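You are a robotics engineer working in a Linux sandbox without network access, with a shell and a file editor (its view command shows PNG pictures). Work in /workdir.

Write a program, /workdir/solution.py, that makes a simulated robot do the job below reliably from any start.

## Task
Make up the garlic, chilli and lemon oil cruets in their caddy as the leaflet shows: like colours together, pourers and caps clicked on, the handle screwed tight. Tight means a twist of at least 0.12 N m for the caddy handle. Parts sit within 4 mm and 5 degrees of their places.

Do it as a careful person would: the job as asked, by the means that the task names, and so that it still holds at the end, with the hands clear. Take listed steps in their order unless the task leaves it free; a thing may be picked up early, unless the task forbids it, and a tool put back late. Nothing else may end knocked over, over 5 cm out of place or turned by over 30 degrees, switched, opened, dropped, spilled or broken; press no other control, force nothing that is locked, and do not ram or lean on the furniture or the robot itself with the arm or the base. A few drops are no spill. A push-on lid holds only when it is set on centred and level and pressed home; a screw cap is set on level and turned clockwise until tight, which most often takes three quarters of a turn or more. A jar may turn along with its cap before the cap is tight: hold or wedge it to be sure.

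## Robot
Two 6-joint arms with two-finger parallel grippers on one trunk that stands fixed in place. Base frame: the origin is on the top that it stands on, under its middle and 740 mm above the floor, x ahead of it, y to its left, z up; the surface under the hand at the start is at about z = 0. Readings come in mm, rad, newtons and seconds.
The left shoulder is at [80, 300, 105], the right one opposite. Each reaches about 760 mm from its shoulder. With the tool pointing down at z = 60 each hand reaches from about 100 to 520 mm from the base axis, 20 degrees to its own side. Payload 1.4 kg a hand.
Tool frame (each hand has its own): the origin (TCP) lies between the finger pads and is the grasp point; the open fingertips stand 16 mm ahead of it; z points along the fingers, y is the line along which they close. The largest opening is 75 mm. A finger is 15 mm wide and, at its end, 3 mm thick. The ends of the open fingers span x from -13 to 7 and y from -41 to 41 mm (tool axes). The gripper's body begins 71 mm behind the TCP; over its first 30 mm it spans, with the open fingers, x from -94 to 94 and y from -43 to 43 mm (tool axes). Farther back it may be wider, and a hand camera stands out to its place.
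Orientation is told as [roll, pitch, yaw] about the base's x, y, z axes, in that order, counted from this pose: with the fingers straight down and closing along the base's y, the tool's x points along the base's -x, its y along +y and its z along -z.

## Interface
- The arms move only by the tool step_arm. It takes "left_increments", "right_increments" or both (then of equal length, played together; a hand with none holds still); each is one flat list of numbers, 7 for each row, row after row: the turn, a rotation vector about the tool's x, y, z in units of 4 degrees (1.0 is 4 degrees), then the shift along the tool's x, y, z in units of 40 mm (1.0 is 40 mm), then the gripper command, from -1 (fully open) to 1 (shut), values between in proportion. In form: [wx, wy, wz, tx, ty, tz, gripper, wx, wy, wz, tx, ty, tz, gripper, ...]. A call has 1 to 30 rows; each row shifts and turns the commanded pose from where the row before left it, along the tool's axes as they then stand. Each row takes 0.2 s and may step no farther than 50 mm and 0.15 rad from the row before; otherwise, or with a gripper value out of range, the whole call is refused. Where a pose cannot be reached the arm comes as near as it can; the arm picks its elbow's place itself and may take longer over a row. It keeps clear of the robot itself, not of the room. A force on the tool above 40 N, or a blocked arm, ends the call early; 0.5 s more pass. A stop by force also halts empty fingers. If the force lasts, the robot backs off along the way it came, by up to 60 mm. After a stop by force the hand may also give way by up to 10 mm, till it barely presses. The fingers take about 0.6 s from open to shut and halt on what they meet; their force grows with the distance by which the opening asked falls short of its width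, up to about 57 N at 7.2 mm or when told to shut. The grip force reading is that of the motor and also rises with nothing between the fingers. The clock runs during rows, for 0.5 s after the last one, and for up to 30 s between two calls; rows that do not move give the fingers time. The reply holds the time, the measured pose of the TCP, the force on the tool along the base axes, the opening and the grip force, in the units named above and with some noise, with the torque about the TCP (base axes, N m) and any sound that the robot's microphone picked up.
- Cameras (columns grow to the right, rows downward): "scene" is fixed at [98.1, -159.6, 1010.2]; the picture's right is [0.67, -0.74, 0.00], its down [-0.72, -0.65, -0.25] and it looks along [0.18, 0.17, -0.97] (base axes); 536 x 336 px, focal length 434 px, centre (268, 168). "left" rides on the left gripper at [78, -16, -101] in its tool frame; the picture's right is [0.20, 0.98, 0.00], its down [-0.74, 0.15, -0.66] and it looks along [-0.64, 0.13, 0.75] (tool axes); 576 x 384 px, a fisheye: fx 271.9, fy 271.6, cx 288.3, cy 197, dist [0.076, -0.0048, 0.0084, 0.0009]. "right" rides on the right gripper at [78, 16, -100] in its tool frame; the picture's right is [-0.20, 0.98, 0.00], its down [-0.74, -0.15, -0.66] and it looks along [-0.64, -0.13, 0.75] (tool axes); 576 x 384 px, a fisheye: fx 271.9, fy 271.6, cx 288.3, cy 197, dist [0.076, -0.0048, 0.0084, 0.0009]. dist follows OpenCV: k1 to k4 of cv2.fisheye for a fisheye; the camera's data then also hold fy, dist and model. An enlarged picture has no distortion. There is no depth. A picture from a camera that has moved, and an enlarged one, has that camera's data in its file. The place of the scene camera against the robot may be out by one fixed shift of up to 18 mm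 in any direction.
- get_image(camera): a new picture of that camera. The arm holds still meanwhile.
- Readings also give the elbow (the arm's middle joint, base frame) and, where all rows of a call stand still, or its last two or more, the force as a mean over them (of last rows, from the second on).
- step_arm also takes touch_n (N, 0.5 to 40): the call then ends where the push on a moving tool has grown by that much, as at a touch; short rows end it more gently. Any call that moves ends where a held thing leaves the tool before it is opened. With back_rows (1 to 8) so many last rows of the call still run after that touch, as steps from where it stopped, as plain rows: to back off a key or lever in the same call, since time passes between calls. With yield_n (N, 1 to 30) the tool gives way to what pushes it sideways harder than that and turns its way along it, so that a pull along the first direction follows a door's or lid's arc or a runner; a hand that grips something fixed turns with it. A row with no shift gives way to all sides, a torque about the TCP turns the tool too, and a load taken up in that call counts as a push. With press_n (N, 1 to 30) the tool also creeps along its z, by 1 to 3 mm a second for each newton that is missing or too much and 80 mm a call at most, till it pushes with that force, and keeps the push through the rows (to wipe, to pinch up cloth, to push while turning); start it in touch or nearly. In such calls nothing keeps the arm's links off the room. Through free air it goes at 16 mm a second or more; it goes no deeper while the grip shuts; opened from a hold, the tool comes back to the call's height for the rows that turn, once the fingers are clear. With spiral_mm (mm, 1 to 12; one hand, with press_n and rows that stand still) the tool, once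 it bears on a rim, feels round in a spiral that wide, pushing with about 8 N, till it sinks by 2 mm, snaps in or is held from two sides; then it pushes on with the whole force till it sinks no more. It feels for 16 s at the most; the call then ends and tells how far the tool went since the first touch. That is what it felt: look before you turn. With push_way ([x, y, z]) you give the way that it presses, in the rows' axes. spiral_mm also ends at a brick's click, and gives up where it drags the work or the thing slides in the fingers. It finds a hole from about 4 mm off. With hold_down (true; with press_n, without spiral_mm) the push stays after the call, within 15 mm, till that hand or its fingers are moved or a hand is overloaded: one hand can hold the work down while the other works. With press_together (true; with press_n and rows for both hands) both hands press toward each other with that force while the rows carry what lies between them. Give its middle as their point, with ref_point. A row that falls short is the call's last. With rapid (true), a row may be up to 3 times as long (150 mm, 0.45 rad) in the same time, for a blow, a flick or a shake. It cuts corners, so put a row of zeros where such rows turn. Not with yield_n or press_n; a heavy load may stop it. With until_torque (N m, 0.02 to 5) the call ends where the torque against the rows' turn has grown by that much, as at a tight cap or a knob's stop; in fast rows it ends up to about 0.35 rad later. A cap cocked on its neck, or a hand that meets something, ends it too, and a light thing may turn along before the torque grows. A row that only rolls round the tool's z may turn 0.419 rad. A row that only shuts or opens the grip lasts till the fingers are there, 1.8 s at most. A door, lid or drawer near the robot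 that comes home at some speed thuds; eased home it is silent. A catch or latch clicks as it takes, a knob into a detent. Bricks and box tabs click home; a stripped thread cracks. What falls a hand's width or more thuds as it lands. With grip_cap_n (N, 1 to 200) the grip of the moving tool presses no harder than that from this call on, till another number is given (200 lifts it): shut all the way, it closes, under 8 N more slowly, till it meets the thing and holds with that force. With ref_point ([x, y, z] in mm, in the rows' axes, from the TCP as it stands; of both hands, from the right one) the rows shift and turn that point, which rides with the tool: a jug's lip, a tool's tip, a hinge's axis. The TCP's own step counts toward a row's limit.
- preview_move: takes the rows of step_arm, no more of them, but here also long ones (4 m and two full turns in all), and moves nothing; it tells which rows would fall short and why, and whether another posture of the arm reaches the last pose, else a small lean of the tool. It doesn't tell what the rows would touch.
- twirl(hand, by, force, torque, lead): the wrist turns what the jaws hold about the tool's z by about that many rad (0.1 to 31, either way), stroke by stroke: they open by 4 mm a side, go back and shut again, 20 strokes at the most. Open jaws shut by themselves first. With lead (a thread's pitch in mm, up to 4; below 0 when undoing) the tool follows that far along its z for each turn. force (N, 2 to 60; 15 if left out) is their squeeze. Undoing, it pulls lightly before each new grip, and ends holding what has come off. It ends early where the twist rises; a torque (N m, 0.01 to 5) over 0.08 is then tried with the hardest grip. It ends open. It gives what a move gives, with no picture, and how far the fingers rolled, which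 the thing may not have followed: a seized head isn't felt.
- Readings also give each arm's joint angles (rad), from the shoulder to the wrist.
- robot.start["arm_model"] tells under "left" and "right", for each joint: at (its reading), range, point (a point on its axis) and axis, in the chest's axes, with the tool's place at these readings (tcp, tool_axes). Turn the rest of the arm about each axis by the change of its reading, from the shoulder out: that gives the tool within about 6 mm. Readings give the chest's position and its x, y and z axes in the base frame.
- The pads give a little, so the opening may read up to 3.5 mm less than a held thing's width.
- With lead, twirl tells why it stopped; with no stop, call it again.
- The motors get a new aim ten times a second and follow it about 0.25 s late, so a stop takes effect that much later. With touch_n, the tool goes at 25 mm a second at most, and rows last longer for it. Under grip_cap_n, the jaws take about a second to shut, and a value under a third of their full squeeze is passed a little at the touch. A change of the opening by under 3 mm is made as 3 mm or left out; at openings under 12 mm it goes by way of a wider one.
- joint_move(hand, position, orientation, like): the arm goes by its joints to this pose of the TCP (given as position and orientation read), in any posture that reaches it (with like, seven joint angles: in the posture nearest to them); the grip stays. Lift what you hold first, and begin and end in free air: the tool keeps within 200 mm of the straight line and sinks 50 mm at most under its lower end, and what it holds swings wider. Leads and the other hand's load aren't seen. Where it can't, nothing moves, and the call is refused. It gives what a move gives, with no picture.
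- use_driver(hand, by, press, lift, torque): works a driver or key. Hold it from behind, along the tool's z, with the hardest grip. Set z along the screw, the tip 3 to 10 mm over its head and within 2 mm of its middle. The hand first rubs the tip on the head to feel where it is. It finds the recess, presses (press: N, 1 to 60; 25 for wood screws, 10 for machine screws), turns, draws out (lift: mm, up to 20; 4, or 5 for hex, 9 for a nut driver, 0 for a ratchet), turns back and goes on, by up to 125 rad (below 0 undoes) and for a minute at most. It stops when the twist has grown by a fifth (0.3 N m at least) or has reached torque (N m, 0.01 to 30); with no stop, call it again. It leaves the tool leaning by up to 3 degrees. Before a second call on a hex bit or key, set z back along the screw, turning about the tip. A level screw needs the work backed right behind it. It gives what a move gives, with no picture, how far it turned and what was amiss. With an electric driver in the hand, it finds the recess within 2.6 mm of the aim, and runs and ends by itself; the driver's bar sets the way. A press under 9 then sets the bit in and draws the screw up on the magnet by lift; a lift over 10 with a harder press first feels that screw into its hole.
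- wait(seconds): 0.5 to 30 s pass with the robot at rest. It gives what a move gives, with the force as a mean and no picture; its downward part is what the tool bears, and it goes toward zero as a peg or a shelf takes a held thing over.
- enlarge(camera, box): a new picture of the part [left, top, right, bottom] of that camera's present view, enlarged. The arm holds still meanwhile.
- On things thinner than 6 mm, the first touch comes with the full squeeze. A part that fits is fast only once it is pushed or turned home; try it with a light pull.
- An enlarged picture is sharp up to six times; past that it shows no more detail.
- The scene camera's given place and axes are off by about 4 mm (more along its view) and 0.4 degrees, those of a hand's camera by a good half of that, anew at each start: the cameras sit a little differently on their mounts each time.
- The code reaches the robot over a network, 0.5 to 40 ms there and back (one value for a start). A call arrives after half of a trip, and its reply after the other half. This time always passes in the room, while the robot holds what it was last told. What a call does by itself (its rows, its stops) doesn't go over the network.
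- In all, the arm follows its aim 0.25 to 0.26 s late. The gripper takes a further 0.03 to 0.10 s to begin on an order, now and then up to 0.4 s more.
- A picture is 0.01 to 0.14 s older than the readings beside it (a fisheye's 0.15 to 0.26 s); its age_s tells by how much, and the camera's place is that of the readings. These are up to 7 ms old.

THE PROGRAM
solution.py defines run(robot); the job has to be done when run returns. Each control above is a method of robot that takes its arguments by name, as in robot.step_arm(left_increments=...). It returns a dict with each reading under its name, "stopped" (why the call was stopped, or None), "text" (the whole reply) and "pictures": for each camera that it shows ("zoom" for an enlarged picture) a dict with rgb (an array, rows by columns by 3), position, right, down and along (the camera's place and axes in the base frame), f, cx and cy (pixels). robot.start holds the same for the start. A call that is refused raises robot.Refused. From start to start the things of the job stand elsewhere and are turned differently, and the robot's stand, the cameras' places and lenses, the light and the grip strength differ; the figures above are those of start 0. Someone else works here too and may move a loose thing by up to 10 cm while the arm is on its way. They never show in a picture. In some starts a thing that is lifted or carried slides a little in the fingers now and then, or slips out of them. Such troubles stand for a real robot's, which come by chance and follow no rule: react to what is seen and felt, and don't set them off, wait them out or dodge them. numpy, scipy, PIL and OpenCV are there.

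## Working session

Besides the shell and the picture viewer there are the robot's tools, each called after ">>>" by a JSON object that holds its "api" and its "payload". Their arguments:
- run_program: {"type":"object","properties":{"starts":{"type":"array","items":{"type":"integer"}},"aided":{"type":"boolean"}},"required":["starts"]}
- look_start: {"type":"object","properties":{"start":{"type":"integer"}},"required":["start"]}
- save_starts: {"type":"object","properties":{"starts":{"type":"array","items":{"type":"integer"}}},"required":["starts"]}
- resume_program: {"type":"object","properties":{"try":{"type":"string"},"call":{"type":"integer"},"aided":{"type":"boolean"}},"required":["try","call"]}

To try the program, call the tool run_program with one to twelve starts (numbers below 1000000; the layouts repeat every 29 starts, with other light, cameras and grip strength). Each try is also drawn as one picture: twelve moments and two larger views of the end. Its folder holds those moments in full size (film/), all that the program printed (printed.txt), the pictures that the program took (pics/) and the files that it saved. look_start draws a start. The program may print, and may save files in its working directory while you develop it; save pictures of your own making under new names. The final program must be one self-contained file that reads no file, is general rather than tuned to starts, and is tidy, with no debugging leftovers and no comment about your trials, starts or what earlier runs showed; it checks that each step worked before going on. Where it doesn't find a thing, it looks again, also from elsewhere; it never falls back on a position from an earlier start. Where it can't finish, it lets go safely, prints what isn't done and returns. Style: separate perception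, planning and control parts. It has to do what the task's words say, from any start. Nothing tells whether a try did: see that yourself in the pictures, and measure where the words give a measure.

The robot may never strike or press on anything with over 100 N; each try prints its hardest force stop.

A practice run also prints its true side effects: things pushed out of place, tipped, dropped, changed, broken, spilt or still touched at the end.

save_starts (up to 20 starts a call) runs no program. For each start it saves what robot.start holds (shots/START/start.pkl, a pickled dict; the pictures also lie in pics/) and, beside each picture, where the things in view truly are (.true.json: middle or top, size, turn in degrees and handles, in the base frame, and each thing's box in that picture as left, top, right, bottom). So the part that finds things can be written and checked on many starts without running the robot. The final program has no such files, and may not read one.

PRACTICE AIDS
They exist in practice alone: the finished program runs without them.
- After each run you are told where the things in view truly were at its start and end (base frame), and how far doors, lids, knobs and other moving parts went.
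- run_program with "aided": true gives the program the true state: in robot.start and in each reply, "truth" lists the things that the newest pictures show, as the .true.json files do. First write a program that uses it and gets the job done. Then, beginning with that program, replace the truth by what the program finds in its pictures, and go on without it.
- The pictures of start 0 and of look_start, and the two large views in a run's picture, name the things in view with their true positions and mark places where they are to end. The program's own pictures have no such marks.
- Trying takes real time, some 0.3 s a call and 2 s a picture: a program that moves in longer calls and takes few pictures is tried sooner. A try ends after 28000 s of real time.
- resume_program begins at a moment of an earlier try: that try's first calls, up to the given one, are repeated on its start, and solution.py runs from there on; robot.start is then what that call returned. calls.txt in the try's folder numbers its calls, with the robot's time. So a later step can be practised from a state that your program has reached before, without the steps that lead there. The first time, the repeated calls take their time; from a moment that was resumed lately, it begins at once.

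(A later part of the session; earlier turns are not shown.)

```bash
cd /workdir && cat src/b_see.py src/z_debug.py
```

```text
# ======================================================================
# Perception: pictures
# ======================================================================

WOOD_CHROMA = np.array([0.36, 0.59])


def sample(image, uv):
    """The image's values at these (column, row) places; uv has three axes."""
    uv = uv.astype(np.float32)
    values = cv2.remap(image, uv[..., 0], uv[..., 1], cv2.INTER_LINEAR,
                       borderMode=cv2.BORDER_REPLICATE)
    return values.reshape(*uv.shape[:2], -1)


def chroma(image):
    """Log red over green, log green over blue, and log brightness."""
    log = np.log(image + 6)
    return np.dstack([log[..., 0] - log[..., 1], log[..., 1] - log[..., 2], log[..., 1]])


def wood_colour(rgb):
    """The chroma of the table top, which fills most of the upper half of a hand's view."""
    values = chroma(rgb[10:190, 20:-20].astype(np.float32)).reshape(-1, 3)
    near = np.linalg.norm(values[:, :2] - WOOD_CHROMA, axis=1) < 0.25
    return np.median(values[near], axis=0) if near.sum() > 2000 else np.r_[WOOD_CHROMA, 4.4]


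class Picture:
    """One picture with its lens, and the maps of colour and edge direction drawn from it."""

    def __init__(self, data, wood):
        self.image = cv2.GaussianBlur(data["rgb"].astype(np.float32), (0, 0), 0.7)
        self.size = np.array(data["rgb"].shape[1::-1])
        self.focal = np.array([data["f"], data.get("fy", data["f"])])
        self.centre = np.array([data["cx"], data["cy"]]) - 0.5
        self.fisheye = np.array(data["dist"]) if data.get("model") == "fisheye" else None
        axes = np.array([data["right"], data["down"], data["along"]]).T
        self.given_pose = pose(data["position"], rot(cv2.Rodrigues(axes)[0]))
        self.wood = wood
        self._maps = {}

    def project(self, points):
        """Pixels of points given in the camera's frame."""
        xy, z = points[..., :2], points[..., 2:]
        if self.fisheye is None:
            return xy / np.maximum(z, 1e-3) * self.focal + self.centre
        radius = np.hypot(xy[..., :1], xy[..., 1:]) + 1e-9
        angle = np.minimum(np.arctan2(radius, z), 1.5)
        bent = angle * np.polyval([*self.fisheye[::-1], 1], angle ** 2)
        return xy * (bent / radius) * self.focal + self.centre

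    def pixel_rates(self, points):
        """How the pixel of each point moves with the point: n x 2 x 3."""
        steps = self.project(points[:, None] + 0.05 * np.eye(3)) - self.project(points)[:, None]
        return steps.transpose(0, 2, 1) / 0.05

    def holds(self, uv, margin=3):
        return np.all((uv > margin) & (uv < self.size - 1 - margin), axis=-1)

    def maps(self, blur):
        """Colour classes (plain, white, red, yellow) and edge direction at about this blur."""
        octave = max(0, round(2 * math.log2(blur / 0.7)))
        if octave not in self._maps:
            blur = 0.7 * 2 ** (octave / 2)
            values = chroma(cv2.GaussianBlur(self.image, (0, 0), 0.6 * blur))
            values -= (self.wood - np.r_[WOOD_CHROMA, 0]).astype(np.float32)
            a, b, light = cv2.split(values)
            tints = np.dstack([np.zeros_like(a),
                               ramp(np.hypot(a, b), 0.52, 0.32) * ramp(light, -0.7, 0.9),
                               ramp(a - 1.3 * b, 0.12, 0.35), ramp(b - 2 * a, 0.15, 0.45)])
            values = cv2.GaussianBlur(values * np.float32([1, 0.7, 0.6]), (0, 0), 0.5 * blur)
            dx, dy = (cv2.Sobel(values, -1, *order) * (blur / 8) for order in ((1, 0), (0, 1)))
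            xx, xy, yy = (cv2.GaussianBlur((p * q).sum(axis=2), (0, 0), 0.6 * blur)
                          for p, q in ((dx, dx), (dx, dy), (dy, dy)))
            ways = np.dstack([xx - yy, 2 * xy]) / (xx + yy + 0.025 ** 2)[..., None]
            self._maps[octave] = tints, ways
        return self._maps[octave]


# ======================================================================
# Perception: the outline that a thing should show
# ======================================================================

# Points on edges in a thing's frame, with the edge's direction, the way out of
# the thing (zero at a crease), the colour inside and the weight of each.
Outline = namedtuple("Outline", "points along outward tints trust")


def subset(outline, chosen):
    return Outline(*(field[chosen] for field in outline))


def joined(outlines):
    return Outline(*(np.concatenate(fields) for fields in zip(*outlines)))


def lathe_outline(lathe, eye, spacing):
    """The rims and sides of a lathe as seen from eye, hidden or not."""
    eye = eye - lathe.at
    reach, bearing = math.hypot(*eye[:2]) + 1e-9, heading_of(eye)
    corners = lathe.profile
    runs = np.diff(corners, axis=0)
    normals = unit(runs[:, ::-1] * [1, -1])
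    rows = [np.zeros((0, 9))]

    def add(angles, place, along, outward, tints):
        columns = np.broadcast_arrays(angles, *place, *along, *outward, tints)
        rows.append(np.column_stack(columns))

    for i in range(1, len(corners) - 1):
        radius, height = corners[i]
        count = max(12, int(2 * math.pi * radius / spacing))
        angles = np.arange(count) * 2 * math.pi / count
        before, after = (n[0] * (reach * np.cos(angles) - radius) + n[1] * (eye[2] - height) > 0
                         for n in normals[i - 1:i + 1])
        tints = np.where(before, lathe.tints[i - 1], lathe.tints[i])
        if runs[i - 1] @ normals[i] > 0:
            rim = before != after
            add(angles[rim], corners[i], (1, 0, 0), normals[i - 1] + normals[i], tints[rim])
        if i in lathe.creases:
            add(angles[before & after], corners[i], (1, 0, 0), (0, 0), tints[before & after])
    for corner, run, normal, tint in zip(corners, runs, normals, lathe.tints):
        if normal[0] < 0.2 or norm(run) < 2.5:
            continue
        cos = (corner[0] - normal[1] * (eye[2] - corner[1]) / normal[0]) / reach
        if abs(cos) < 1:
            count = max(1, int(norm(run) / spacing))
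            places = corner + (np.arange(count)[:, None] + 0.5) / count * run
            for angle in (-math.acos(cos), math.acos(cos)):
                add(angle, places.T, (0, *unit(run)), normal, tint)
    angle, radius, height, a_round, a_out, a_up, o_out, o_up, tints = np.vstack(rows).T
    out = np.column_stack([np.cos(angle + bearing), np.sin(angle + bearing), 0 * angle])

    def vectors(outward, upward):
        return out * outward[:, None] + UP * upward[:, None]

    return Outline(vectors(radius, height) + lathe.at,
                   vectors(a_out, a_up) + np.cross(UP, out) * a_round[:, None],
                   vectors(o_out, o_up), tints.astype(int), np.full(len(angle), lathe.trust))


def lathe_hides(lathe, eye, points, skin):
    """Which of the points lie behind the lathe by more than skin, seen from eye."""
    rays = points - eye
    far = np.linalg.norm(rays, axis=1)[:, None]
    (x, y, z), (dx, dy, dz) = eye - lathe.at, (rays / far).T[:, :, None]
    (r0, z0), (r1, z1) = lathe.profile[:-1].T, lathe.profile[1:].T
    flat = z0 == z1
    slope = (r1 - r0) / np.where(flat, 1, z1 - z0)
    wide = r0 + slope * (z - z0)
    a = dx ** 2 + dy ** 2 - (slope * dz) ** 2 + 1e-12
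    b = x * dx + y * dy - wide * slope * dz
    square = b ** 2 - a * (x ** 2 + y ** 2 - wide ** 2)
    t = (z0 - z) / (dz + 1e-12)
    across = np.hypot(x + t * dx, y + t * dy)
    hit = flat & (t > 0) & (t < far - skin) & ((across - r0) * (across - r1) < 0)
    for sign in (-1, 1):
        t = (sign * np.sqrt(np.abs(square)) - b) / a
        hit |= ((square > 0) & (t > 0) & (t < far - skin)
                & ((z + t * dz - z0) * (z + t * dz - z1) < 0))
    return hit.any(axis=1)


def block_hides(planes, eye, points, swell):
    """Which points lie behind a convex block, given by its faces and swollen by so much."""
    start = planes[:, :3] @ eye + planes[:, 3] - swell
    rate = (points - eye) @ planes[:, :3].T
    t = -start / (rate + 1e-12)
    enter = np.where(rate < 0, t, 0).max(axis=1)
    return enter < np.minimum(np.where(rate >= 0, t, 1).min(axis=1), 1)


FINGER_BLOCK = ConvexHull(np.vstack([
    FINGER_BACK, FINGER_FRONT,
    [(5.6, 0, 16), (5.6, 0, -60), (5.6, 27, -60), (-75, 0, -60), (-75, 20, -60)]])).equations
PALM_BLOCK = ConvexHull(list(itertools.product((-90, 12), (-64, 64), (-59, -82)))).equations


def gripper_hides(opening, eye, points, swell=0.6):
    """Which points the gripper hides from its own camera; all in the tool's frame."""
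    hidden = block_hides(PALM_BLOCK, eye, points, swell)
    for mirror in ([1, 1, 1], [1, -1, 1]):
        shift = np.array([0, opening / 2, 0])
        hidden |= block_hides(FINGER_BLOCK, eye * mirror - shift, points * mirror - shift, swell)
    return hidden


def straight_outline(a, b, outward, spacing, trust=1.0):
    """The outline of a straight edge from a to b."""
    count = int(norm(b - a) / spacing) + 1
    return Outline(a + (np.arange(count)[:, None] + 0.5) / count * (b - a),
                   np.tile(unit(b - a), (count, 1)), np.tile(outward, (count, 1)),
                   np.full(count, PLAIN), np.full(count, trust))


def finger_outline(opening):
    """The outline of both fingers in the tool's frame."""
    pieces = []
    for edge, outward in ((FINGER_BACK, (-1, -1, 1)), (FINGER_FRONT, (0, 1, 0))):
        for mirror in np.array([(1, 1, 1), (1, -1, 1)]):
            corners = (edge + [0, opening / 2, 0]) * mirror
            pieces += [straight_outline(a, b, outward * mirror, 1.5)
                       for a, b in zip(corners[:-1], corners[1:])]
    return joined(pieces)


def tray_outline():
    """The straight parts of the outer edge of the tray's rim."""
    pieces = []
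    for outward in map(level, np.arange(4) * math.pi / 2):
        middle = outward * [*TRAY_HALF - 0.3, 0] + UP * (TRAY_RIM - 1.2)
        half = np.cross(UP, outward) * [*TRAY_HALF - 16, 0]
        pieces.append(straight_outline(middle - half, middle + half, outward, 4, 0.03))
    return joined(pieces)


def own_outline(kind, colour, eye, spacing):
    """The outline that a thing shows to an eye in its frame, with nothing else in the way."""
    if kind == "tray":
        return tray_outline()
    outline = joined([lathe_outline(lathe, eye, spacing) for lathe in SHAPES[kind] if lathe.trust])
    outline.tints[outline.tints == OWN] = colour
    return subset(outline, ~thing_hides(kind, eye, outline.points, 1.5))


def thing_hides(kind, eye, points, skin):
    hidden = np.zeros(len(points), bool)
    for lathe in SHAPES[kind]:
        if lathe.opaque:
            hidden |= lathe_hides(lathe, eye, points, skin)
    return hidden


# ======================================================================
# Perception: matching an outline to a picture
# ======================================================================

# A thing's pose in the camera's frame, what the picture tells about a twist of
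# that pose (information matrix and vector), how well its edges and colours
# matched, and the square of how many sigmas it lies from where it was expected.
Fit = namedtuple("Fit", "pose information pull matched tinted surprise")
INDEPENDENT_EDGES = 24


def edge_pixels(picture, seen_pose, outline):
    """Pixels of an outline, its outward normals there, and the pixels' rates of motion."""
    points = apply(seen_pose, outline.points)
    rates = picture.pixel_rates(points) @ seen_pose[:3, :3]
    along, outward = (np.einsum("nij,nj->ni", rates, v) for v in (outline.along, outline.outward))
    normals = unit(along[:, ::-1] * [1, -1])
    normals[(normals * outward).sum(axis=1) < 0] *= -1
    return picture.project(points), normals, rates


def pixels_per_mm(picture, seen_pose, outline):
    middle = apply(seen_pose, outline.points.mean(axis=0))
    return norm(picture.pixel_rates(middle[None])) / math.sqrt(2)


def shift_scores(picture, seen_pose, outline, shifts, step):
    """How well the outline's edges and colours match after each shift (camera frame)."""
    scale = pixels_per_mm(picture, seen_pose, outline)
    tints, ways = picture.maps(max(1.0, 0.55 * step * scale))
    _, normals, _ = edge_pixels(picture, seen_pose, outline)
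    uv = picture.project(apply(seen_pose, outline.points) + shifts[:, None])
    weights = outline.trust * picture.holds(uv)
    doubled = np.column_stack([normals[:, 0] ** 2 - normals[:, 1] ** 2, 2 * normals.prod(axis=1)])
    edges = ((sample(ways, uv) * doubled).sum(axis=2) * weights).sum(axis=1) / outline.trust.sum()
    tinted = np.flatnonzero(outline.tints)
    if len(tinted) < 4:
        return edges
    inset = normals[tinted] * max(1.5, 1.7 * scale) * outline.outward[tinted].any(axis=1)[:, None]
    inside, outside = (sample(tints, uv[:, tinted] + way)[:, np.arange(len(tinted)),
                                                          outline.tints[tinted]]
                       for way in (-inset, 2 * inset))
    colour = ((inside - 0.4 * outside) * weights[:, tinted]).mean(axis=1)
    return 0.6 * edges + 0.5 * colour


def edge_candidates(picture, uv, normals, outline, reach, inset):
    """Edges along each normal: their distances, their merits, and the colour inside them."""
    offsets = np.arange(-reach - inset, reach + inset + 0.1, 0.5)
    places = uv[:, None] + offsets[:, None] * normals[:, None]
    beside = (normals[:, ::-1] * [1, -1])[:, None]
    values = sum(sample(picture.image, places + k * beside) for k in (-1.2, 0, 1.2)) / 3
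    tint = sample(picture.maps(0.7)[0], places)[np.arange(len(uv)), :, outline.tints]
    pad = int(2 * inset)
    slope = np.linalg.norm(values[:, 2:] - values[:, :-2], axis=2)
    low, mid, high = (slope[:, pad - 1 + k:len(offsets) - pad - 1 + k] for k in (-1, 0, 1))
    distances = offsets[pad:-pad] + 0.25 * np.clip(
        (low - high) / (low - 2 * mid + high - 1e-9), -2, 2)
    merits = ((mid >= low) & (mid > high)) * mid ** 2 / (mid ** 2 + 7.0 ** 2)
    inside, outside = tint[:, :-2 * pad], tint[:, 2 * pad:]
    vivid = ((outline.tints > WHITE) & outline.outward.any(axis=1))[:, None]
    merits *= np.where(vivid, (0.15 + 0.85 * inside) * (1 - 0.6 * outside), 1)
    return distances, merits, inside


def fit_outline(picture, seen_pose, outline, spread, start, slack_mm):
    """Draws an outline onto the picture's edges.

    spread is the covariance of a twist of seen_pose. The search begins at the
    pose start and looks slack_mm to either side of each edge. A seventh unknown
    takes up a swelling or shrinking of the whole outline by blur or glare.
    """
    scale = pixels_per_mm(picture, start, outline)
    fine = max(0.55, 0.22 * scale)
    prior = np.zeros((7, 7))
    prior[:6, :6] = np.linalg.inv(spread + np.diag([1e-4] * 3 + [1e-8] * 3))
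    prior[6, 6] = 1 / (0.25 ** 2 + (0.05 * scale) ** 2)
    worth = outline.trust * min(1, INDEPENDENT_EDGES / outline.trust.sum()) / fine ** 2
    state = np.r_[twist_of(inverse(seen_pose) @ start), 0.0]
    for stage in (1.0, 0.6, 0.3):
        reach = math.ceil(max(3 * fine, stage * slack_mm * scale))
        uv, normals, rates = edge_pixels(picture, seen_pose @ motion(state[:6]), outline)
        distances, merits, inside = edge_candidates(
            picture, uv, normals, outline, reach, max(2, round(0.8 * scale)))
        push = np.einsum("ni,nij->nj", normals, rates)
        jacobian = np.column_stack([push, np.cross(outline.points, push),
                                    outline.outward.any(axis=1)])
        origin, rows = np.r_[state[:6], 0.0], np.arange(len(uv))
        for width in np.geomspace(max(0.6 * reach, fine), max(0.25 * reach, fine), 6):
            misses = distances - (jacobian @ (state - origin))[:, None]
            weights = merits / (1 + (misses / width) ** 2) ** 2
            best = weights.argmax(axis=1)
            weights = weights[rows, best] * worth
            information = jacobian.T @ (jacobian * weights[:, None])
            pull = jacobian.T @ (weights * distances[rows, best]) + information @ origin
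            state = np.linalg.solve(information + prior, pull)
    near = np.exp(-0.5 * (misses[rows, best] / (1.3 * fine)) ** 2)
    matched = np.average(near * ramp(merits[rows, best], 0.03, 0.3), weights=outline.trust)
    tinted = [inside[rows, best][outline.tints == colour].mean() / (0.5 if colour == WHITE else 1)
              for colour in COLOURS if (outline.tints == colour).sum() >= 6]
    swell = information[:6, 6] / (information[6, 6] + prior[6, 6])
    return Fit(seen_pose @ motion(state[:6]),
               information[:6, :6] - np.outer(swell, information[6, :6]),
               pull[:6] - swell * pull[6], matched, min(tinted, default=1.0),
               state[:6] @ prior[:6, :6] @ state[:6])


def best_start(picture, seen_pose, outline, spread):
    """The shift of seen_pose, within its spread, that matches best; and how coarse that was."""
    middle = outline.points.mean(axis=0)
    carry = seen_pose[:3, :3] @ adjoint(pose(-middle))[:3]
    variances, axes = np.linalg.eigh(carry @ spread @ carry.T)
    sigmas = np.sqrt(np.maximum(variances, 1e-6))
    scale = pixels_per_mm(picture, seen_pose, outline)
    rates = picture.pixel_rates(apply(seen_pose, outline.points[::4])) @ axes
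    seen_sigmas = sigmas * np.sqrt((rates ** 2).sum(axis=1).mean(axis=0)) / scale
    if seen_sigmas.max() < 0.6:
        return seen_pose, 1.8
    step = max(0.8, 1 / scale)
    while np.prod(2 * np.round(3 * seen_sigmas / step) + 1) > 2500:
        step *= 1.2
    counts = np.round(3 * seen_sigmas / step).astype(int)
    grid = np.array(list(itertools.product(
        *(np.arange(-n, n + 1) * step / sigma for n, sigma in zip(counts, seen_sigmas)))))
    shifts = (grid * sigmas) @ axes.T
    sparse = subset(outline, slice(None, None, 1 + len(outline.points) // 150))
    scores = shift_scores(picture, seen_pose, sparse, shifts, step) - 0.01 * (grid ** 2).sum(axis=1)
    return shifted(seen_pose, shifts[scores.argmax()]), 1.5 + step


# ---------------- debug (not in the final program)
import json, os, pickle, sys, time, traceback
cv2.setNumThreads(1)
np.set_printoptions(precision=2, suppress=True, linewidth=200)
CFG = json.load(open('/workdir/cfg.json'))
_LOG = open('log.txt', 'w'); _N = {'call': 0, 'pic': 0, 'view': None, 'rgb': None, 't': 0, 'truth': {}}
TN={'white cruet':'garlic oil cruet','red cruet':'chilli oil cruet','yellow cruet':'lemon oil cruet','white infuser':'garlic infuser','red infuser':'chilli infuser','yellow infuser':'lemon infuser','caddy':'cruet caddy','handle':'caddy handle','tray':'pourer tray',**{c+' pourer':c+' pourer' for c in('white','red','yellow')},**{c+' cap':c+' spout cap' for c in('white','red','yellow')}}
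def L(*a):
    _LOG.write(' '.join(str(x) for x in a) + '\n'); _LOG.flush()
_print = print
def print(*a):
    _print(*a); L('PRINT', '#%d' % _N['call'], *a)
os.makedirs('ov', exist_ok=True); _REC = open('rec.pkl', 'wb'); _SNAP = open('snap.pkl', 'wb')
class Proxy:
    def __init__(s, r):
        _N['truth'].update({t['name']: t for t in r.start.get('truth') or [] if isinstance(t, dict)}); s._r = r; s.start = r.start; s.Refused = r.Refused; pickle.dump(('start', None, r.start), _REC)
    def __getattr__(s, name):
        def call(**k):
            if name in ('get_image', 'enlarge'): _flush_view()
            rep = getattr(s._r, name)(**k); _N['call'] += 1
            pickle.dump((name, k, rep), _REC); _REC.flush()
            for t in rep.get('truth') or []:
                if isinstance(t, dict): _N['truth'][t['name']] = t
            if name in ('get_image', 'enlarge'):
                _N['pic'] += 1; _N['rgb'] = next(iter(rep['pictures'].values()))['rgb']
                L(f"#{_N['call']} PIC {_N['pic']}", k)
            elif 't' in rep:
                side = _N['side'] = k.get('hand') or ('left' if 'left_increments' in k else 'right' if 'right_increments' in k else _N.get('side', 'left'))
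                o = {a: b for a, b in k.items() if 'increments' not in a and a != 'push_way'}
                extra = [l for l in rep['text'].split('\n') if not l.startswith(('t:', 'left', 'right', 'chest', 'truth'))]
                L(f"#{_N['call']} {name[:4]} {side[0]} n={len(k.get(side + '_increments', [])) // 7} t={rep['t']} p={rep[side + '_position']} F={rep.get(side + '_mean force', rep[side + '_ft_force'])} M={rep[side + '_torque']} w={rep[side + '_width']}", o or '', rep['stopped'] or '', ' | '.join(extra)[:300])
            else: L(f"#{_N['call']} {name}", rep['text'][:500])
            return rep
        return call
def _flush_view():
    v = _N['view']
    if v is None or 'marks' not in v.__dict__: return
    pickle.dump((_N['pic'], v.snap()), _SNAP); _SNAP.flush()
    k = 1.5; rgb = _N['rgb']
    im = cv2.resize(np.clip(rgb[..., ::-1] * min(2.5, 120 / np.mean(rgb[..., 1])), 0, 255).astype(np.uint8), None, fx=k, fy=k, interpolation=cv2.INTER_CUBIC)
    for uv, col in v.marks:
        for u in (uv + .5) * k: cv2.circle(im, tuple(int(x) for x in np.round(u * 4 - 2)), 3, col, -1, shift=2)
    cv2.imwrite(f"ov/{_N['pic']:03d}.jpg", im[::-1, ::-1], [1, 88]); _N['view'] = None
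def _wrap(cls, name, before=None, after=None):
    f = getattr(cls, name)
    def g(*a, **k):
        if before: before(*a, **k)
        r = f(*a, **k)
        if after: after(r, *a, **k)
        return r
    setattr(cls, name, g)
_FITS = []
def _look(r, arm, *a, **k):
    _N['view'] = r; r.marks = []; r.state = None
    def keep():
        r.state = dict(side=arm.side, camera=r.tool.camera.pose, tool=r.tool.pose, reading=r.tool.reading, opening=r.tool.opening, wood=arm.wood, parts={p.name: p.pose for p in r.belief.found_parts()})
    keep(); r.keep = keep; r.snap = lambda: r.state
def _mark(v, part, col):
    sp = inverse(v.tool.camera.pose) @ part.pose; o, _ = v.outline(part, sp)
    if 'marks' in v.__dict__: v.keep(); v.marks.append((v.picture.project(apply(sp, o.points)), col))
def _fits():
    s = ' '.join('-(%.2f)' % sh if f is None else 'm%.2f t%.2f s%.0f v%.2f;' % (f.matched, f.tinted, f.surprise, sh) for f, _, sh in _FITS[-6:]); any_ = any(f is not None for f, _, _ in _FITS); _FITS.clear(); return s, any_
def _before_follow(v, part):
    _FITS.clear(); _N['was'] = inverse(v.tool.pose) @ part.pose
def _follow(r, v, part):
    s, any_ = _fits()
    if any_:
        _mark(v, part, (0, 255, 0) if r == SEEN else (255, 0, 255)); now = inverse(v.tool.pose) @ part.pose
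        d = v.tool.pose[:3, :3] @ (apply(now, UP * height_of(part.kind) / 2) - apply(_N['was'], UP * height_of(part.kind) / 2))
        t = _N['truth'].get(TN.get(part.name))
        L('    ', part.name, r, s, 'd', d, 'at', part.middle.round(1), 'lean %.1f' % (lean_of(part.pose) / DEG), 'true %s %s' % (np.round(t['centre'], 1), t['tilt']) if t else '')
def _find(r, v, part, *a):
    s, any_ = _fits()
    if r: _mark(v, part, (255, 255, 0))
    if any_: L('    FIND', part.name, a[2:], r, s, part.middle.round(1) if r else '')
_wrap(Arm, 'look', after=_look)
_wrap(View, 'fit', after=lambda r, *a, **k: _FITS.append(r))
_wrap(View, 'follow', _before_follow, _follow)
_wrap(View, 'find', lambda *a: _FITS.clear(), _find)
def _rel(job, part):
    sup, loc = job.belief.seat_of(part); rel, H = job.belief.relation(part, sup)
    L('    REL', part.name, 'off', job.belief.seat_pose(part)[:3, :3] @ (rel[:3, 3] - loc[:3, 3]), 'lean %.1f' % (lean_of(rel) / DEG), 'sig', np.sqrt(np.diag(job.belief.spread(H)))[:3])
_wrap(Job, 'look_at_fit', after=lambda r, job, arm, part, e: _rel(job, part))
_wrap(Job, 'confirm', after=lambda r, job, arm, part: _rel(job, part))
_wrap(View, 'way_round', after=lambda r, v, part: L('    WAY', '%.2f' % r, _fits()[0], 'head %.0f' % (heading_of(part.pose[:3, 2]) / DEG)))
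_wrap(Planner, 'next_pick', after=lambda r, pl, part: L('PLAN', part.name, r and (r.side, 'cost %.1f tilt %.0f open %.0f' % (r.cost, np.arctan2(-r.grasp[2, 0], -r.grasp[2, 2]) / DEG, r.opening), r.rests and len(r.rests))))
_wrap(Planner, 'stroke', after=lambda r, *a: L('STROKE', np.degrees(r))); Planner.stroke = staticmethod(Planner.stroke)
for _n in ('pick', 'close_on', 'carry', 'insert', 'set_down', 'release', 'make_up', 'mount_handle', 'tighten'):
    _wrap(Job, _n, lambda job, *a, _n=_n, **k: L('==', _n, [getattr(x, 'name', '') for x in a], 'cpu %.0f' % time.process_time()))
class _P(pickle.Pickler):
    def persistent_id(s, o):
        if isinstance(o, Proxy): return 'robot'
        if isinstance(o, type) and globals().get(o.__name__) is o: return o.__name__
class _U(pickle.Unpickler):
    def persistent_load(s, n): return _N['robot'] if n == 'robot' else globals()[n]
def _save(job, *a, **k):
    for t in job.belief.tools.values(): t.lens.image = None
    with open(f"state_{_N['call']}.pkl", 'wb') as f: _P(f).dump(job)
_wrap(Job, 'advance', _save)
if CFG.get('resume'):
    def _init(job, robot):
        _N['robot'] = robot; _N['call'] = CFG['call']
        old = _U(open(f"/workdir/runs/{CFG['resume']}/state_{CFG['call']}.pkl", 'rb')).load()
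        job.__dict__.update(old.__dict__)
    Job.__init__ = _init; Job.survey = lambda job: None
    _mk = Job.make_up; Job.make_up = lambda job, part: None if part.seated else _mk(job, part)
if os.path.exists('/workdir/exp.py'): exec(open('/workdir/exp.py').read())
_run = run
def run(robot):
    try:
        _run(Proxy(robot))
    except Exception:
        print(traceback.format_exc()[-900:])
    _flush_view()
    print('calls', _N['call'], 'pics', _N['pic'], 'cpu %.0f' % time.process_time())
```

```bash
cd /workdir && cat src/e_plan.py
```

```text
# ======================================================================
# Planning: room for the arm
# ======================================================================

def finger_points():
    """Points on one finger, closed to the middle, as (x, y, z, radius)."""
    rows = []
    for z in (16, 11, 5, -2, -10, -19, -29, -40, -50, -60):
        back = -5.6 - 0.9 * (16 - z)
        thick = np.interp(-z, [-15, 12, 24, 60], [3, 7.7, 12.4, 27])
        rows += [(x, y, z, 0) for x in np.linspace(back, 5.6, 2 + int((5.6 - back) / 12))
                 for y in (0, thick)]
    return np.array(rows)


FINGER_POINTS = finger_points()
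HAND_BALLS = np.array(
    [(x, y, -72, 13) for x in (-80, -60, -40, -20, 0) for y in (-52, -31, -10, 10, 31, 52)]
    + [(-44, 0, z, 36) for z in (-105, -135, -165)] + [(x, 0, -122, 13) for x in (5, 25, 45, 62)])
CAMERA_BALL = np.array([85, 18, -110, 24])
OWN_FOOT_RADIUS, OWN_FOOT_TOP = 55.0, 170.0
WALL = 660.0


def hand_balls(side, opening):
    """The hand in its tool's frame, as balls."""
    finger = FINGER_POINTS + [0, opening / 2, 0, 0]
    return np.vstack([finger, finger * [1, -1, 1, 1], HAND_BALLS,
                      CAMERA_BALL * [1, -1 if side == "left" else 1, 1, 1]])


def part_balls(kind, where):
    """A part with this pose, as balls along its axis."""
    rows = []
    for radius, foot, top in BULK[kind]:
        for z in np.linspace(foot, top, 2 + int((top - foot) / 12)):
            rows += [(*apply(where, radius * level(k * math.pi / 4) + UP * z), 0) for k in range(8)]
    return np.array(rows)


def moved(balls, by):
    return np.column_stack([apply(by, balls[:, :3]), balls[:, 3]])


def link_balls(points):
    """The arm from its shoulder to its wrist, as balls; points are its joints."""
    shares = np.linspace(0, 1, 6)[:, None]
    middles = np.vstack([a + shares * (b - a) for a, b in zip(points[1:4], points[2:5])])
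    return np.column_stack([middles, np.repeat([45, 45, 40], 6)])


class Obstacles:
    """Upright boxes with rounded corners, each in a frame of its own.

    The tray's rim counts as lower than it is, since a fingertip may brush it.
    """

    BRUSH = 5.0

    def __init__(self):
        self.frames, self.sizes = np.zeros((0, 4, 4)), np.zeros((0, 5))

    def add(self, where, radius, foot, top, half=(0, 0)):
        self.frames = np.concatenate([self.frames, inverse(where)[None]])
        self.sizes = np.vstack([self.sizes, [*half, radius, foot, top]])

    def add_part(self, part):
        if part.kind == "tray":
            for k in range(4):
                half = np.abs(level((k + 1) * math.pi / 2)[:2]) * (TRAY_HALF - 2)
                middle = level(k * math.pi / 2) * [*TRAY_HALF - 2, 0]
                self.add(part.pose @ pose(middle), 1, -10, TRAY_RIM - self.BRUSH, half)
            return
        for radius, foot, top in BULK[part.kind]:
            self.add(part.pose, radius, foot, top)

    def gaps(self, balls):
        """How far each ball stays from the nearest obstacle."""
        local = balls[:, :3] @ self.frames[:, :3, :3].transpose(0, 2, 1) + self.frames[:, None, :3, 3]
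        sizes = self.sizes[:, None]
        out = np.maximum(np.abs(local[..., :2]) - sizes[..., :2], 0)
        beside = np.hypot(out[..., 0], out[..., 1]) - sizes[..., 2]
        above = np.maximum(sizes[..., 3] - local[..., 2], local[..., 2] - sizes[..., 4])
        apart = np.where((beside > 0) & (above > 0), np.hypot(beside, above),
                         np.maximum(beside, above))
        return apart.min(axis=0) - balls[:, 3]


def parking_joints(kinematics):
    """A posture high up and out of the way on the arm's own side."""
    azimuth = 0.45 * np.sign(kinematics.base[1])
    place = kinematics.base * [1, 1, 0] + 190 * level(azimuth) + UP * 300
    return kinematics.solve(pose(place, tool_rotation(azimuth, 36 * DEG)))


class Room:
    """What one arm has to keep clear of, and how much room it has in a posture.

    With alone, the other arm is taken to be parked, wherever it is now.
    """

    JOINT_MARGIN = 2.5 * DEG

    def __init__(self, belief, side, without=(), alone=False):
        self.belief, self.tool = belief, belief.tools[side]
        self.kinematics = self.tool.kinematics
        self.things, self.own_foot = Obstacles(), Obstacles()
        self.own_foot.add(pose([*self.kinematics.base[:2], 0]), OWN_FOOT_RADIUS, 0, OWN_FOOT_TOP)
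        self.add_fixtures()
        other = belief.tools[other_side(side)]
        self.add_arm(other.kinematics, parking_joints(other.kinematics) if alone else other.joints)
        for part in belief.found_parts():
            if part not in without and part.root is not self.tool:
                self.things.add_part(part)
        held = belief.held_by(self.tool)
        self.load = np.zeros((0, 4)) if held is None else part_balls(held.kind, held.local)

    def add_fixtures(self):
        """The table, the camera's pole, the wall, and what stands behind and beyond the tray."""
        add, tray = self.things.add, self.belief.tray
        add(pose(), 5000, -500, -2)
        add(pose(), 55, 0, 1000)
        add(pose([WALL + 100, 0, 0]), 0, 0, 1000, (100, 2000))
        if tray.known:
            x, y, _ = tray.middle
            add(tray.pose, 0, -10, TRAY_FLOOR - 2, TRAY_HALF)
            add(pose([x + 345, y - 75, 0], rot([0, 0.3, 0])), 0, -100, 340, (191, 250))
            add(pose([400, y - 600, 0]), 0, 0, 70, (500, 300))
        else:
            add(pose([620, -280, 0], rot([0, 0.3, 0])), 0, -100, 340, (191, 400))

    def add_arm(self, kinematics, joints):
        tool, points, _ = kinematics.chain(joints)
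        for a, b in zip([points[0] * [1, 1, 0], *points[1:4]], points[1:5]):
            self.things.add(pose(a, rot_onto(UP, unit(b - a))), 60, -40, norm(b - a) + 40)
        self.things.add(tool @ pose([5, 0, 0]), 20, -200, 20, (90, 45))

    def cover_unknown(self, top):
        """Takes the whole table to be filled up to this height."""
        self.things.add(pose([600, 0, 0]), 0, -100, top, (460, 900))

    def joints(self, tool):
        """The true joint angles for a tool pose, and their least margin; None if out of reach."""
        joints = self.kinematics.solve(tool)
        if joints is None:
            return None, -1.0
        margin = self.margin(joints)
        return (joints if margin > self.JOINT_MARGIN else None), margin

    def margin(self, joints):
        read = self.tool.joints_to_read(joints, 1)
        low, high = self.kinematics.limits.T
        straight = read[2] - 28 * DEG
        return min((read - low).min(), (high - read).min(), straight)

    def gap(self, joints, opening, loaded=True):
        """The least gap between the arm, with what it holds, and anything else."""
        tool, points, _ = self.kinematics.chain(joints)
        hand = hand_balls(self.tool.side, opening)
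        if loaded:
            hand = np.vstack([hand, self.load])
        hand = moved(hand, tool)
        return min(self.things.gaps(np.vstack([hand, link_balls(points)])).min(),
                   self.own_foot.gaps(hand).min())

    def sight_gap(self, tool, target, spare):
        """How widely the camera's line of sight passes things, but for its last stretch."""
        eye = apply(tool, self.tool.camera.local[:3, 3])
        steps = np.arange(spare, max(norm(eye - target), spare + 1), 8.0)[:, None]
        line = target + steps * unit(eye - target)
        return self.things.gaps(np.column_stack([line, np.zeros(len(line))])).min()

    # ---- paths

    def leg_is_free(self, a, b, opening, needed):
        """Whether the straight way between two postures keeps the gap that needed asks for."""
        share = 0.0
        length = np.abs(b - a) @ [600, 600, 450, 330, 260, 140] + 1
        while share < 1:
            joints = a + share * (b - a)
            gap = self.gap(joints, opening)
            spare = gap - needed(joints)
            if spare < 0:
                return False
            share += max(spare, 12) / length
        return True

    def path(self, goal, opening, margin=14.0):
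        """Postures that lead from the present one to goal with room to spare; None if none do."""
        start = self.tool.joints
        ends = [(self.kinematics.chain(q)[0], self.gap(q, opening)) for q in (start, goal)]

        def needed(joints):
            here = self.kinematics.chain(joints)[0][:3, 3]
            return min(margin, *(gap - 1.5 + 0.12 * norm(here - end[:3, 3]) for end, gap in ends))

        def length(route):
            return sum(np.abs(b - a) @ [5, 4, 3, 2, 1.5, 1] for a, b in zip(route[:-1], route[1:]))

        ways_out, ways_in = ([None, *self.raised(end, opening, needed)] for end, _ in ends)
        routes = [[q for q in (start, a, b, goal) if q is not None] for a in ways_out for b in ways_in]
        known = {}
        for route in sorted(routes, key=length):
            legs = list(zip(route[:-1], route[1:]))
            if any(known.get((id(a), id(b))) is False for a, b in legs):
                continue
            for a, b in legs[::2] + legs[1::2]:
                if (id(a), id(b)) not in known:
                    known[id(a), id(b)] = self.leg_is_free(a, b, opening, needed)
                if not known[id(a), id(b)]:
                    break
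            else:
                return route[1:]
        return None

    def raised(self, tool, opening, needed):
        """Free postures above a tool pose, tilted outward as far as the wrist needs it."""
        outward = level(heading_of(tool[:3, 3] - self.kinematics.base))
        postures = []
        for rise, back in itertools.product((35, 75, 120, 180, 240), (0, 70)):
            higher = shifted(tool, UP * rise - outward * back)
            for tilt in np.arange(0, 61, 10) * DEG:
                joints, _ = self.joints(turned(higher, np.cross(outward, UP) * tilt, higher[:3, 3]))
                if joints is not None:
                    if self.gap(joints, opening) > needed(joints):
                        postures.append(joints)
                    break
        return postures


# ======================================================================
# Planning: grasps and views
# ======================================================================

# A way to take a part: the arm, the tool's pose in the part's frame, the opening
# to come with, how high above the part the hand first stops to look, and the
# rests on the table that it may be brought to (None if it goes to its seat).
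Pick = namedtuple("Pick", "cost side grasp opening rise rests")
# A pose on the table in which a part may be left, and the cost of going on from there.
Rest = namedtuple("Rest", "cost pose")
# A way to put a part down: the tool's poses from the end back to where it comes from.
Placing = namedtuple("Placing", "cost way")
LEAST_GAP = 3.0
HOVER = 14.0


@contextmanager
def supposing(part, where):
    """Lets a part rest in this pose for the time being."""
    before = part.parent, part.local
    part.parent, part.local = None, where
    try:
        yield
    finally:
        part.parent, part.local = before


def grasp_in_part(kind, tilt, reach):
    """The tool's pose on a part: tilted from its axis, the tips reaching so far past the axis."""
    pinch = np.array([-1.0, 0, FINGERTIP - reach])
    rotation = tool_rotation(0, tilt)
    corners = np.array([(-5.6, 0, FINGERTIP), (5.6, 0, FINGERTIP)]) - pinch
    height = HANDLING[kind].lowest - (corners @ rotation.T)[:, 2].min()
    return pose(UP * height - rotation @ pinch, rotation)


def spun(angle):
    return pose(rotation=rot(UP * angle))


def upright_like(part_pose, seat):
    """The seat's pose, turned about its axis to be as near as can be to the part's."""
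    return pose(seat[:3, 3], rot_onto(part_pose[:3, 2], seat[:3, 2]) @ part_pose[:3, :3])


class Planner:
    """Chooses arms, grasps, places to put things and places to look from."""

    HEADINGS = np.arange(0, 360, 15) * DEG
    TILTS = np.array([20, 25, 15, 30, 10, 35, 40, 45, 50, 0, -10, -20]) * DEG
    SIDE_TILTS = np.array([55, -50, -45, 60, -55, 65, -60, 75, -75, 90, -90,
                           105, -105, 120, -120, -135]) * DEG
    AWKWARD = 9.0

    def __init__(self, belief):
        self.belief = belief
        self.random = np.random.default_rng(0)

    @staticmethod
    def posture_cost(room, tools):
        """How awkward the tool poses are for the arm; None if one is out of reach."""
        cost = 0.0
        for tool in tools:
            joints, margin = room.joints(tool)
            if joints is None:
                return None
            cost = max(cost, 3 * ramp(margin, 14 * DEG, 2 * DEG) ** 2
                       + 0.25 * (joints[4] - math.pi / 2) ** 2 + 0.08 * joints[5] ** 2)
        return cost

    @staticmethod
    def crowding_cost(room, tools, opening):
        """How near the hand comes to things at these poses; None if too near."""
        gap = min(room.gap(room.kinematics.solve(tool), opening, False) for tool in tools)
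        return None if gap < LEAST_GAP else 3 * ramp(gap, 7.5, LEAST_GAP) ** 2

    def station(self, room, options, opening, spare, limit):
        """The cheapest of the options (cost, tool poses, point to see): (cost, index), or None."""
        ranked = []
        for index, (cost, tools, _) in enumerate(options):
            awkward = self.posture_cost(room, tools) if cost < limit else None
            if awkward is not None:
                ranked.append((cost + awkward, index))
        best = None
        for cost, index in sorted(ranked):
            if cost >= limit:
                break
            _, tools, target = options[index]
            cost += 1.5 * ramp(room.sight_gap(tools[0], target, spare), 10, -10)
            crowding = self.crowding_cost(room, tools, opening) if cost < limit else None
            if crowding is not None and cost + crowding < limit:
                limit = cost + crowding
                best = limit, index
        return best

    # ---- putting down

    def ways_to_seat(self, room, part, grasp):
        """The handle comes in sideways between two cruets, the other parts from above."""
        handling, seat = HANDLING[part.kind], self.belief.seat_pose(part)
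        top = UP * (handling.clear + HOVER)
        tracks = [[0 * top, top / 3, 2 * top / 3, top]]
        if part.kind == "handle":
            gaps = [seat[:3, :3] @ -unit(ring_place(colour) * [1, 1, 0]) for colour in COLOURS]
            tracks = [[0 * top, top, top + 50 * gap, top + 105 * gap] for gap in gaps]
            tracks = [track for track in tracks if room.things.gaps(
                part_balls(part.kind, shifted(seat, track[-1]))).min() > 8]
        for track, heading in itertools.product(tracks, self.HEADINGS):
            yield (0, [shifted(seat @ spun(heading) @ grasp, shift) for shift in track],
                   apply(seat, UP * handling.entry))

    def ways_to_rest(self, part, grasp, rests):
        """A squat part may be let go leaning, where the hand could not stand it upright."""
        most, radius = HANDLING[part.kind].rights, HANDLING[part.kind].width / 2
        for rest in rests:
            ends = [(0, rest.pose)]
            if lean_of(rest.pose) < 25 * DEG:
                ends = [(2 * share ** 2, rest.pose @ spun(heading) @ pose(
                    UP * radius * abs(math.sin(share * most)), rot(grasp[:3, 1] * share * most)))
                    for share in ((0, -0.4, 0.4, -0.7, 0.7, -1, 1) if most else (0,))
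                    for heading in self.HEADINGS]
            for cost, end in ends:
                yield (cost + rest.cost, [shifted(end @ grasp, UP * up) for up in (0, 20, 45)],
                       end[:3, 3])

    def placing(self, room, part, grasp, rests, limit=math.inf):
        """The best way to bring a part in this grasp to one of the rests, or else its seat."""
        options = list(self.ways_to_seat(room, part, grasp) if rests is None
                       else self.ways_to_rest(part, grasp, rests))
        best = self.station(room, options, HANDLING[part.kind].width + 10, 38, limit)
        return best and Placing(best[0], options[best[1]][1])

    def free_spots(self, part):
        """Clear spots on the pourers' tray or between the trays, the roomiest first."""
        belief, things = self.belief, Obstacles()
        x, y = np.meshgrid(np.arange(170, 341, 10.0),
                           np.arange(belief.tray.middle[1] - 60, belief.cruet_tray[1], 10))
        spots = np.column_stack([x.ravel(), y.ravel(), np.zeros(x.size)])
        spots[:, 2] = belief.floor_heights(spots)
        things.add(pose(belief.cruet_tray), CRUET_TRAY_RADIUS, 0, TRAY_RIM)
        for tool in belief.tools.values():
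            things.add(pose(tool.kinematics.base * [1, 1, 0]), 100, 0, TRAY_RIM)
        for other in belief.found_parts():
            if other is not part:
                things.add_part(other)
        gaps = things.gaps(np.column_stack([spots + UP * 4, np.zeros(len(spots))]))
        merits = np.minimum(gaps, 80) - 0.03 * np.linalg.norm(spots - part.middle, axis=1)
        merits[gaps < width_of(part.kind) / 2 + 14] = -math.inf
        while merits.max() > -math.inf:
            spot = spots[merits.argmax()]
            merits[np.linalg.norm(spots - spot, axis=1) < 45] = -math.inf
            yield spot

    def useful_rests(self, part, poses, onward_rests, count):
        """The first few of the poses from which the part can be taken on."""
        rests = []
        for where in poses:
            with supposing(part, where):
                onward = self.pick(part, onward_rests)
            if onward:
                rests.append(Rest(onward.cost, where))
            if len(rests) == count:
                break
        return [rest._replace(cost=rest.cost - min(r.cost for r in rests)) for rest in rests]

    def any_rests(self, part):
        """Rests for a held part that cannot be brought to where it was meant to go."""
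        spots = list(itertools.islice(self.free_spots(part), 5))
        if part.upright and part.kind != "handle":
            return [Rest(0, pose(spot)) for spot in spots]
        under = part.middle - UP * LYING[part.kind][0]
        return [Rest(0, shifted(turned(part.pose, UP * heading, under), spot - under))
                for spot in spots for heading in self.HEADINGS if not part.upright]

    def lying_poses(self, part):
        """The lying part, moved to a free spot and turned every way."""
        under = part.middle * [1, 1, 0]
        under[2] = self.belief.floor_heights(under[None])[0]
        for spot in itertools.islice(self.free_spots(part), 2):
            for heading in self.HEADINGS[::2]:
                yield shifted(turned(part.pose, UP * heading, under), spot - under)

    @staticmethod
    def stroke(room, tool, axis):
        """How far the hand can swing about the handle: counter-clockwise, and clockwise."""
        ends, opening = [], HANDLING["handle"].width + 12
        for way in (1, -1):
            angle = 0.0
            while angle < 80 * DEG:
                joints, margin = room.joints(turned(tool, UP * way * (angle + 4 * DEG), axis))
                if margin < 5 * DEG or room.gap(joints, opening, False) < 5:
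                    break
                angle += 4 * DEG
            ends.append(angle)
        return ends

    # ---- picking up

    def grasp_options(self, part):
        """Grasps that suit the way the part rests: (cost, pose on the part, its turns about it)."""
        if part.upright:
            best_tilt = (10 if HANDLING[part.kind].push else 20) * DEG
            for tilt in self.TILTS:
                yield 4 * (tilt - best_tilt) ** 2, grasp_in_part(part.kind, tilt, 7), self.HEADINGS
            return
        down = heading_of(-UP @ part.pose[:3, :3])
        for tilt, depth in itertools.product(self.SIDE_TILTS, (6, 3.5)):
            reach = (depth - 5.6 * abs(math.cos(tilt))) / abs(math.sin(tilt))
            yield (0.5 * (6 - depth), grasp_in_part(part.kind, tilt, reach),
                   [down + (0 if tilt > 0 else math.pi)])

    def picking(self, room, part, grasp, turns, limit):
        """The best way for one arm to come at a part with this grasp, or None."""
        best = None
        rise = 45.0 if not part.upright else max(45.0, height_of(part.kind) - grasp[2, 3] + 30)
        target = apply(part.pose, UP * grasp[2, 3])
        options = [(0, [shifted(part.pose @ spun(turn) @ grasp, UP * up)
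                        for up in (0, 10, 25, rise)], target) for turn in turns]
        for spare, extra in ((16, 0), (11, 0.5), (7, 1.5)):
            opening = HANDLING[part.kind].width + spare + 5 * (part.kind == "infuser")
            found = self.station(room, options, opening, 38, limit - extra)
            if found:
                limit = found[0] + extra
                best = Pick(limit, room.tool.side, spun(turns[found[1]]) @ grasp, opening, rise,
                            None)
        return best

    def pick(self, part, rests):
        """The best pick after which the same hand can bring the part to a rest or its seat."""
        best = None
        for side in SIDES:
            room, room_after = (Room(self.belief, side, gone, alone=True) for gone in ([], [part]))
            for cost, grasp, turns in self.grasp_options(part):
                limit = (best.cost if best else math.inf) - cost
                pick = self.picking(room, part, grasp, turns, limit)
                placing = pick and self.placing(room_after, part, pick.grasp, rests,
                                                limit - pick.cost)
                if placing:
                    best = pick._replace(cost=cost + pick.cost + placing.cost, rests=rests)
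        return best

    def still_fits(self, part, plan):
        """Whether a pick can be made, now that more is known of where things are."""
        room = Room(self.belief, plan.side)
        joints, _ = room.joints(part.pose @ plan.grasp)
        return joints is not None and room.gap(joints, plan.opening) > LEAST_GAP - 1.5

    def next_pick(self, part):
        """The pick that gets a part on: to its seat if it can, else to a better rest.

        A lying cap or pourer is stood up first. A lying part that no hand can take
        on is first turned round.
        """
        must_stand = not part.upright and HANDLING[part.kind].rights > 0
        pick = None if must_stand else self.pick(part, None)
        if pick or part.kind == "handle" and part.upright:
            return pick
        rests = None
        if part.upright or must_stand:
            spots = itertools.islice(self.free_spots(part), 12)
            rests = self.useful_rests(part, map(pose, spots), None, 4)
            pick = self.pick(part, rests)
        if part.upright or pick and pick.cost < self.AWKWARD:
            return pick
        turns = self.useful_rests(part, self.lying_poses(part), rests, 8)
        return self.pick(part, turns) or pick

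    # ---- views

    def high_postures(self, room, count):
        """Free postures, drawn at random, in which the camera looks down on the table."""
        draw, base = self.random.uniform, room.kinematics.base
        for _ in range(count):
            azimuth = draw(-1.5, 1.0) * np.sign(base[1])
            place = base * [1, 1, 0] + draw(90, 400) * level(azimuth) + UP * draw(130, 330)
            rotation = tool_rotation(azimuth, draw(5, 45) * DEG) @ rot(UP * draw(-2, 2))
            rotation = rot(level(azimuth) * draw(-0.5, 0.5)) @ rotation
            joints, _ = room.joints(pose(place, rotation))
            if joints is not None:
                yield joints, pose(place, rotation)

    def sight_worth(self, tool, tool_pose, points, best_distance):
        """How well the camera would see each point from this tool pose, from 0 to 1."""
        camera = tool_pose @ tool.camera.local
        seen = apply(inverse(camera), points)
        uv, distance = tool.lens.project(seen), np.linalg.norm(seen, axis=1)
        inside = np.minimum(uv, tool.lens.size - uv).min(axis=1)
        steep = (camera[2, 3] - points[:, 2]) / distance
        hidden = gripper_hides(tool.opening, tool.camera.local[:3, 3],
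                               apply(tool.camera.local, seen), 8)
        return (ramp(inside, 15, 45) * ramp(steep, 0.25, 0.6) * ~hidden * (seen[:, 2] > 0)
                * np.minimum(1, (best_distance / distance) ** 2))

    def view(self, rooms, points, weights, best_distance):
        """Arms and postures that would see most of the weighted points, best first."""
        views = []
        for room in rooms:
            tool = room.tool
            for joints, tool_pose in self.high_postures(room, 500):
                worth = weights @ self.sight_worth(tool, tool_pose, points, best_distance)
                views.append((worth * (1 - 0.03 * np.abs(joints - tool.joints).sum()), room, joints))
        views.sort(key=lambda view: -view[0])
        return ((room, joints) for _, room, joints in views
                if room.gap(joints, room.tool.opening) > 20)

    def close_view(self, room, sight, target, taken):
        """Free postures that see a target past all in sight, across the lines taken; best first."""
        tool, views = room.tool, []
        for joints, tool_pose in self.high_postures(room, 2500):
            line = unit(apply(tool_pose, tool.camera.local[:3, 3]) - target)
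            fresh = min((1 - (line @ other) ** 2 for other in taken), default=1)
            worth = self.sight_worth(tool, tool_pose, target[None], 220)[0] * (0.05 + fresh)
            if worth > 0:
                views.append((worth * (1 - 0.03 * np.abs(joints - tool.joints).sum()),
                              joints, tool_pose))
        views.sort(key=lambda view: -view[0])
        return (joints for _, joints, tool_pose in views
                if sight.sight_gap(tool_pose, target, 22) > 7 and room.gap(joints, tool.opening) > 20)
```

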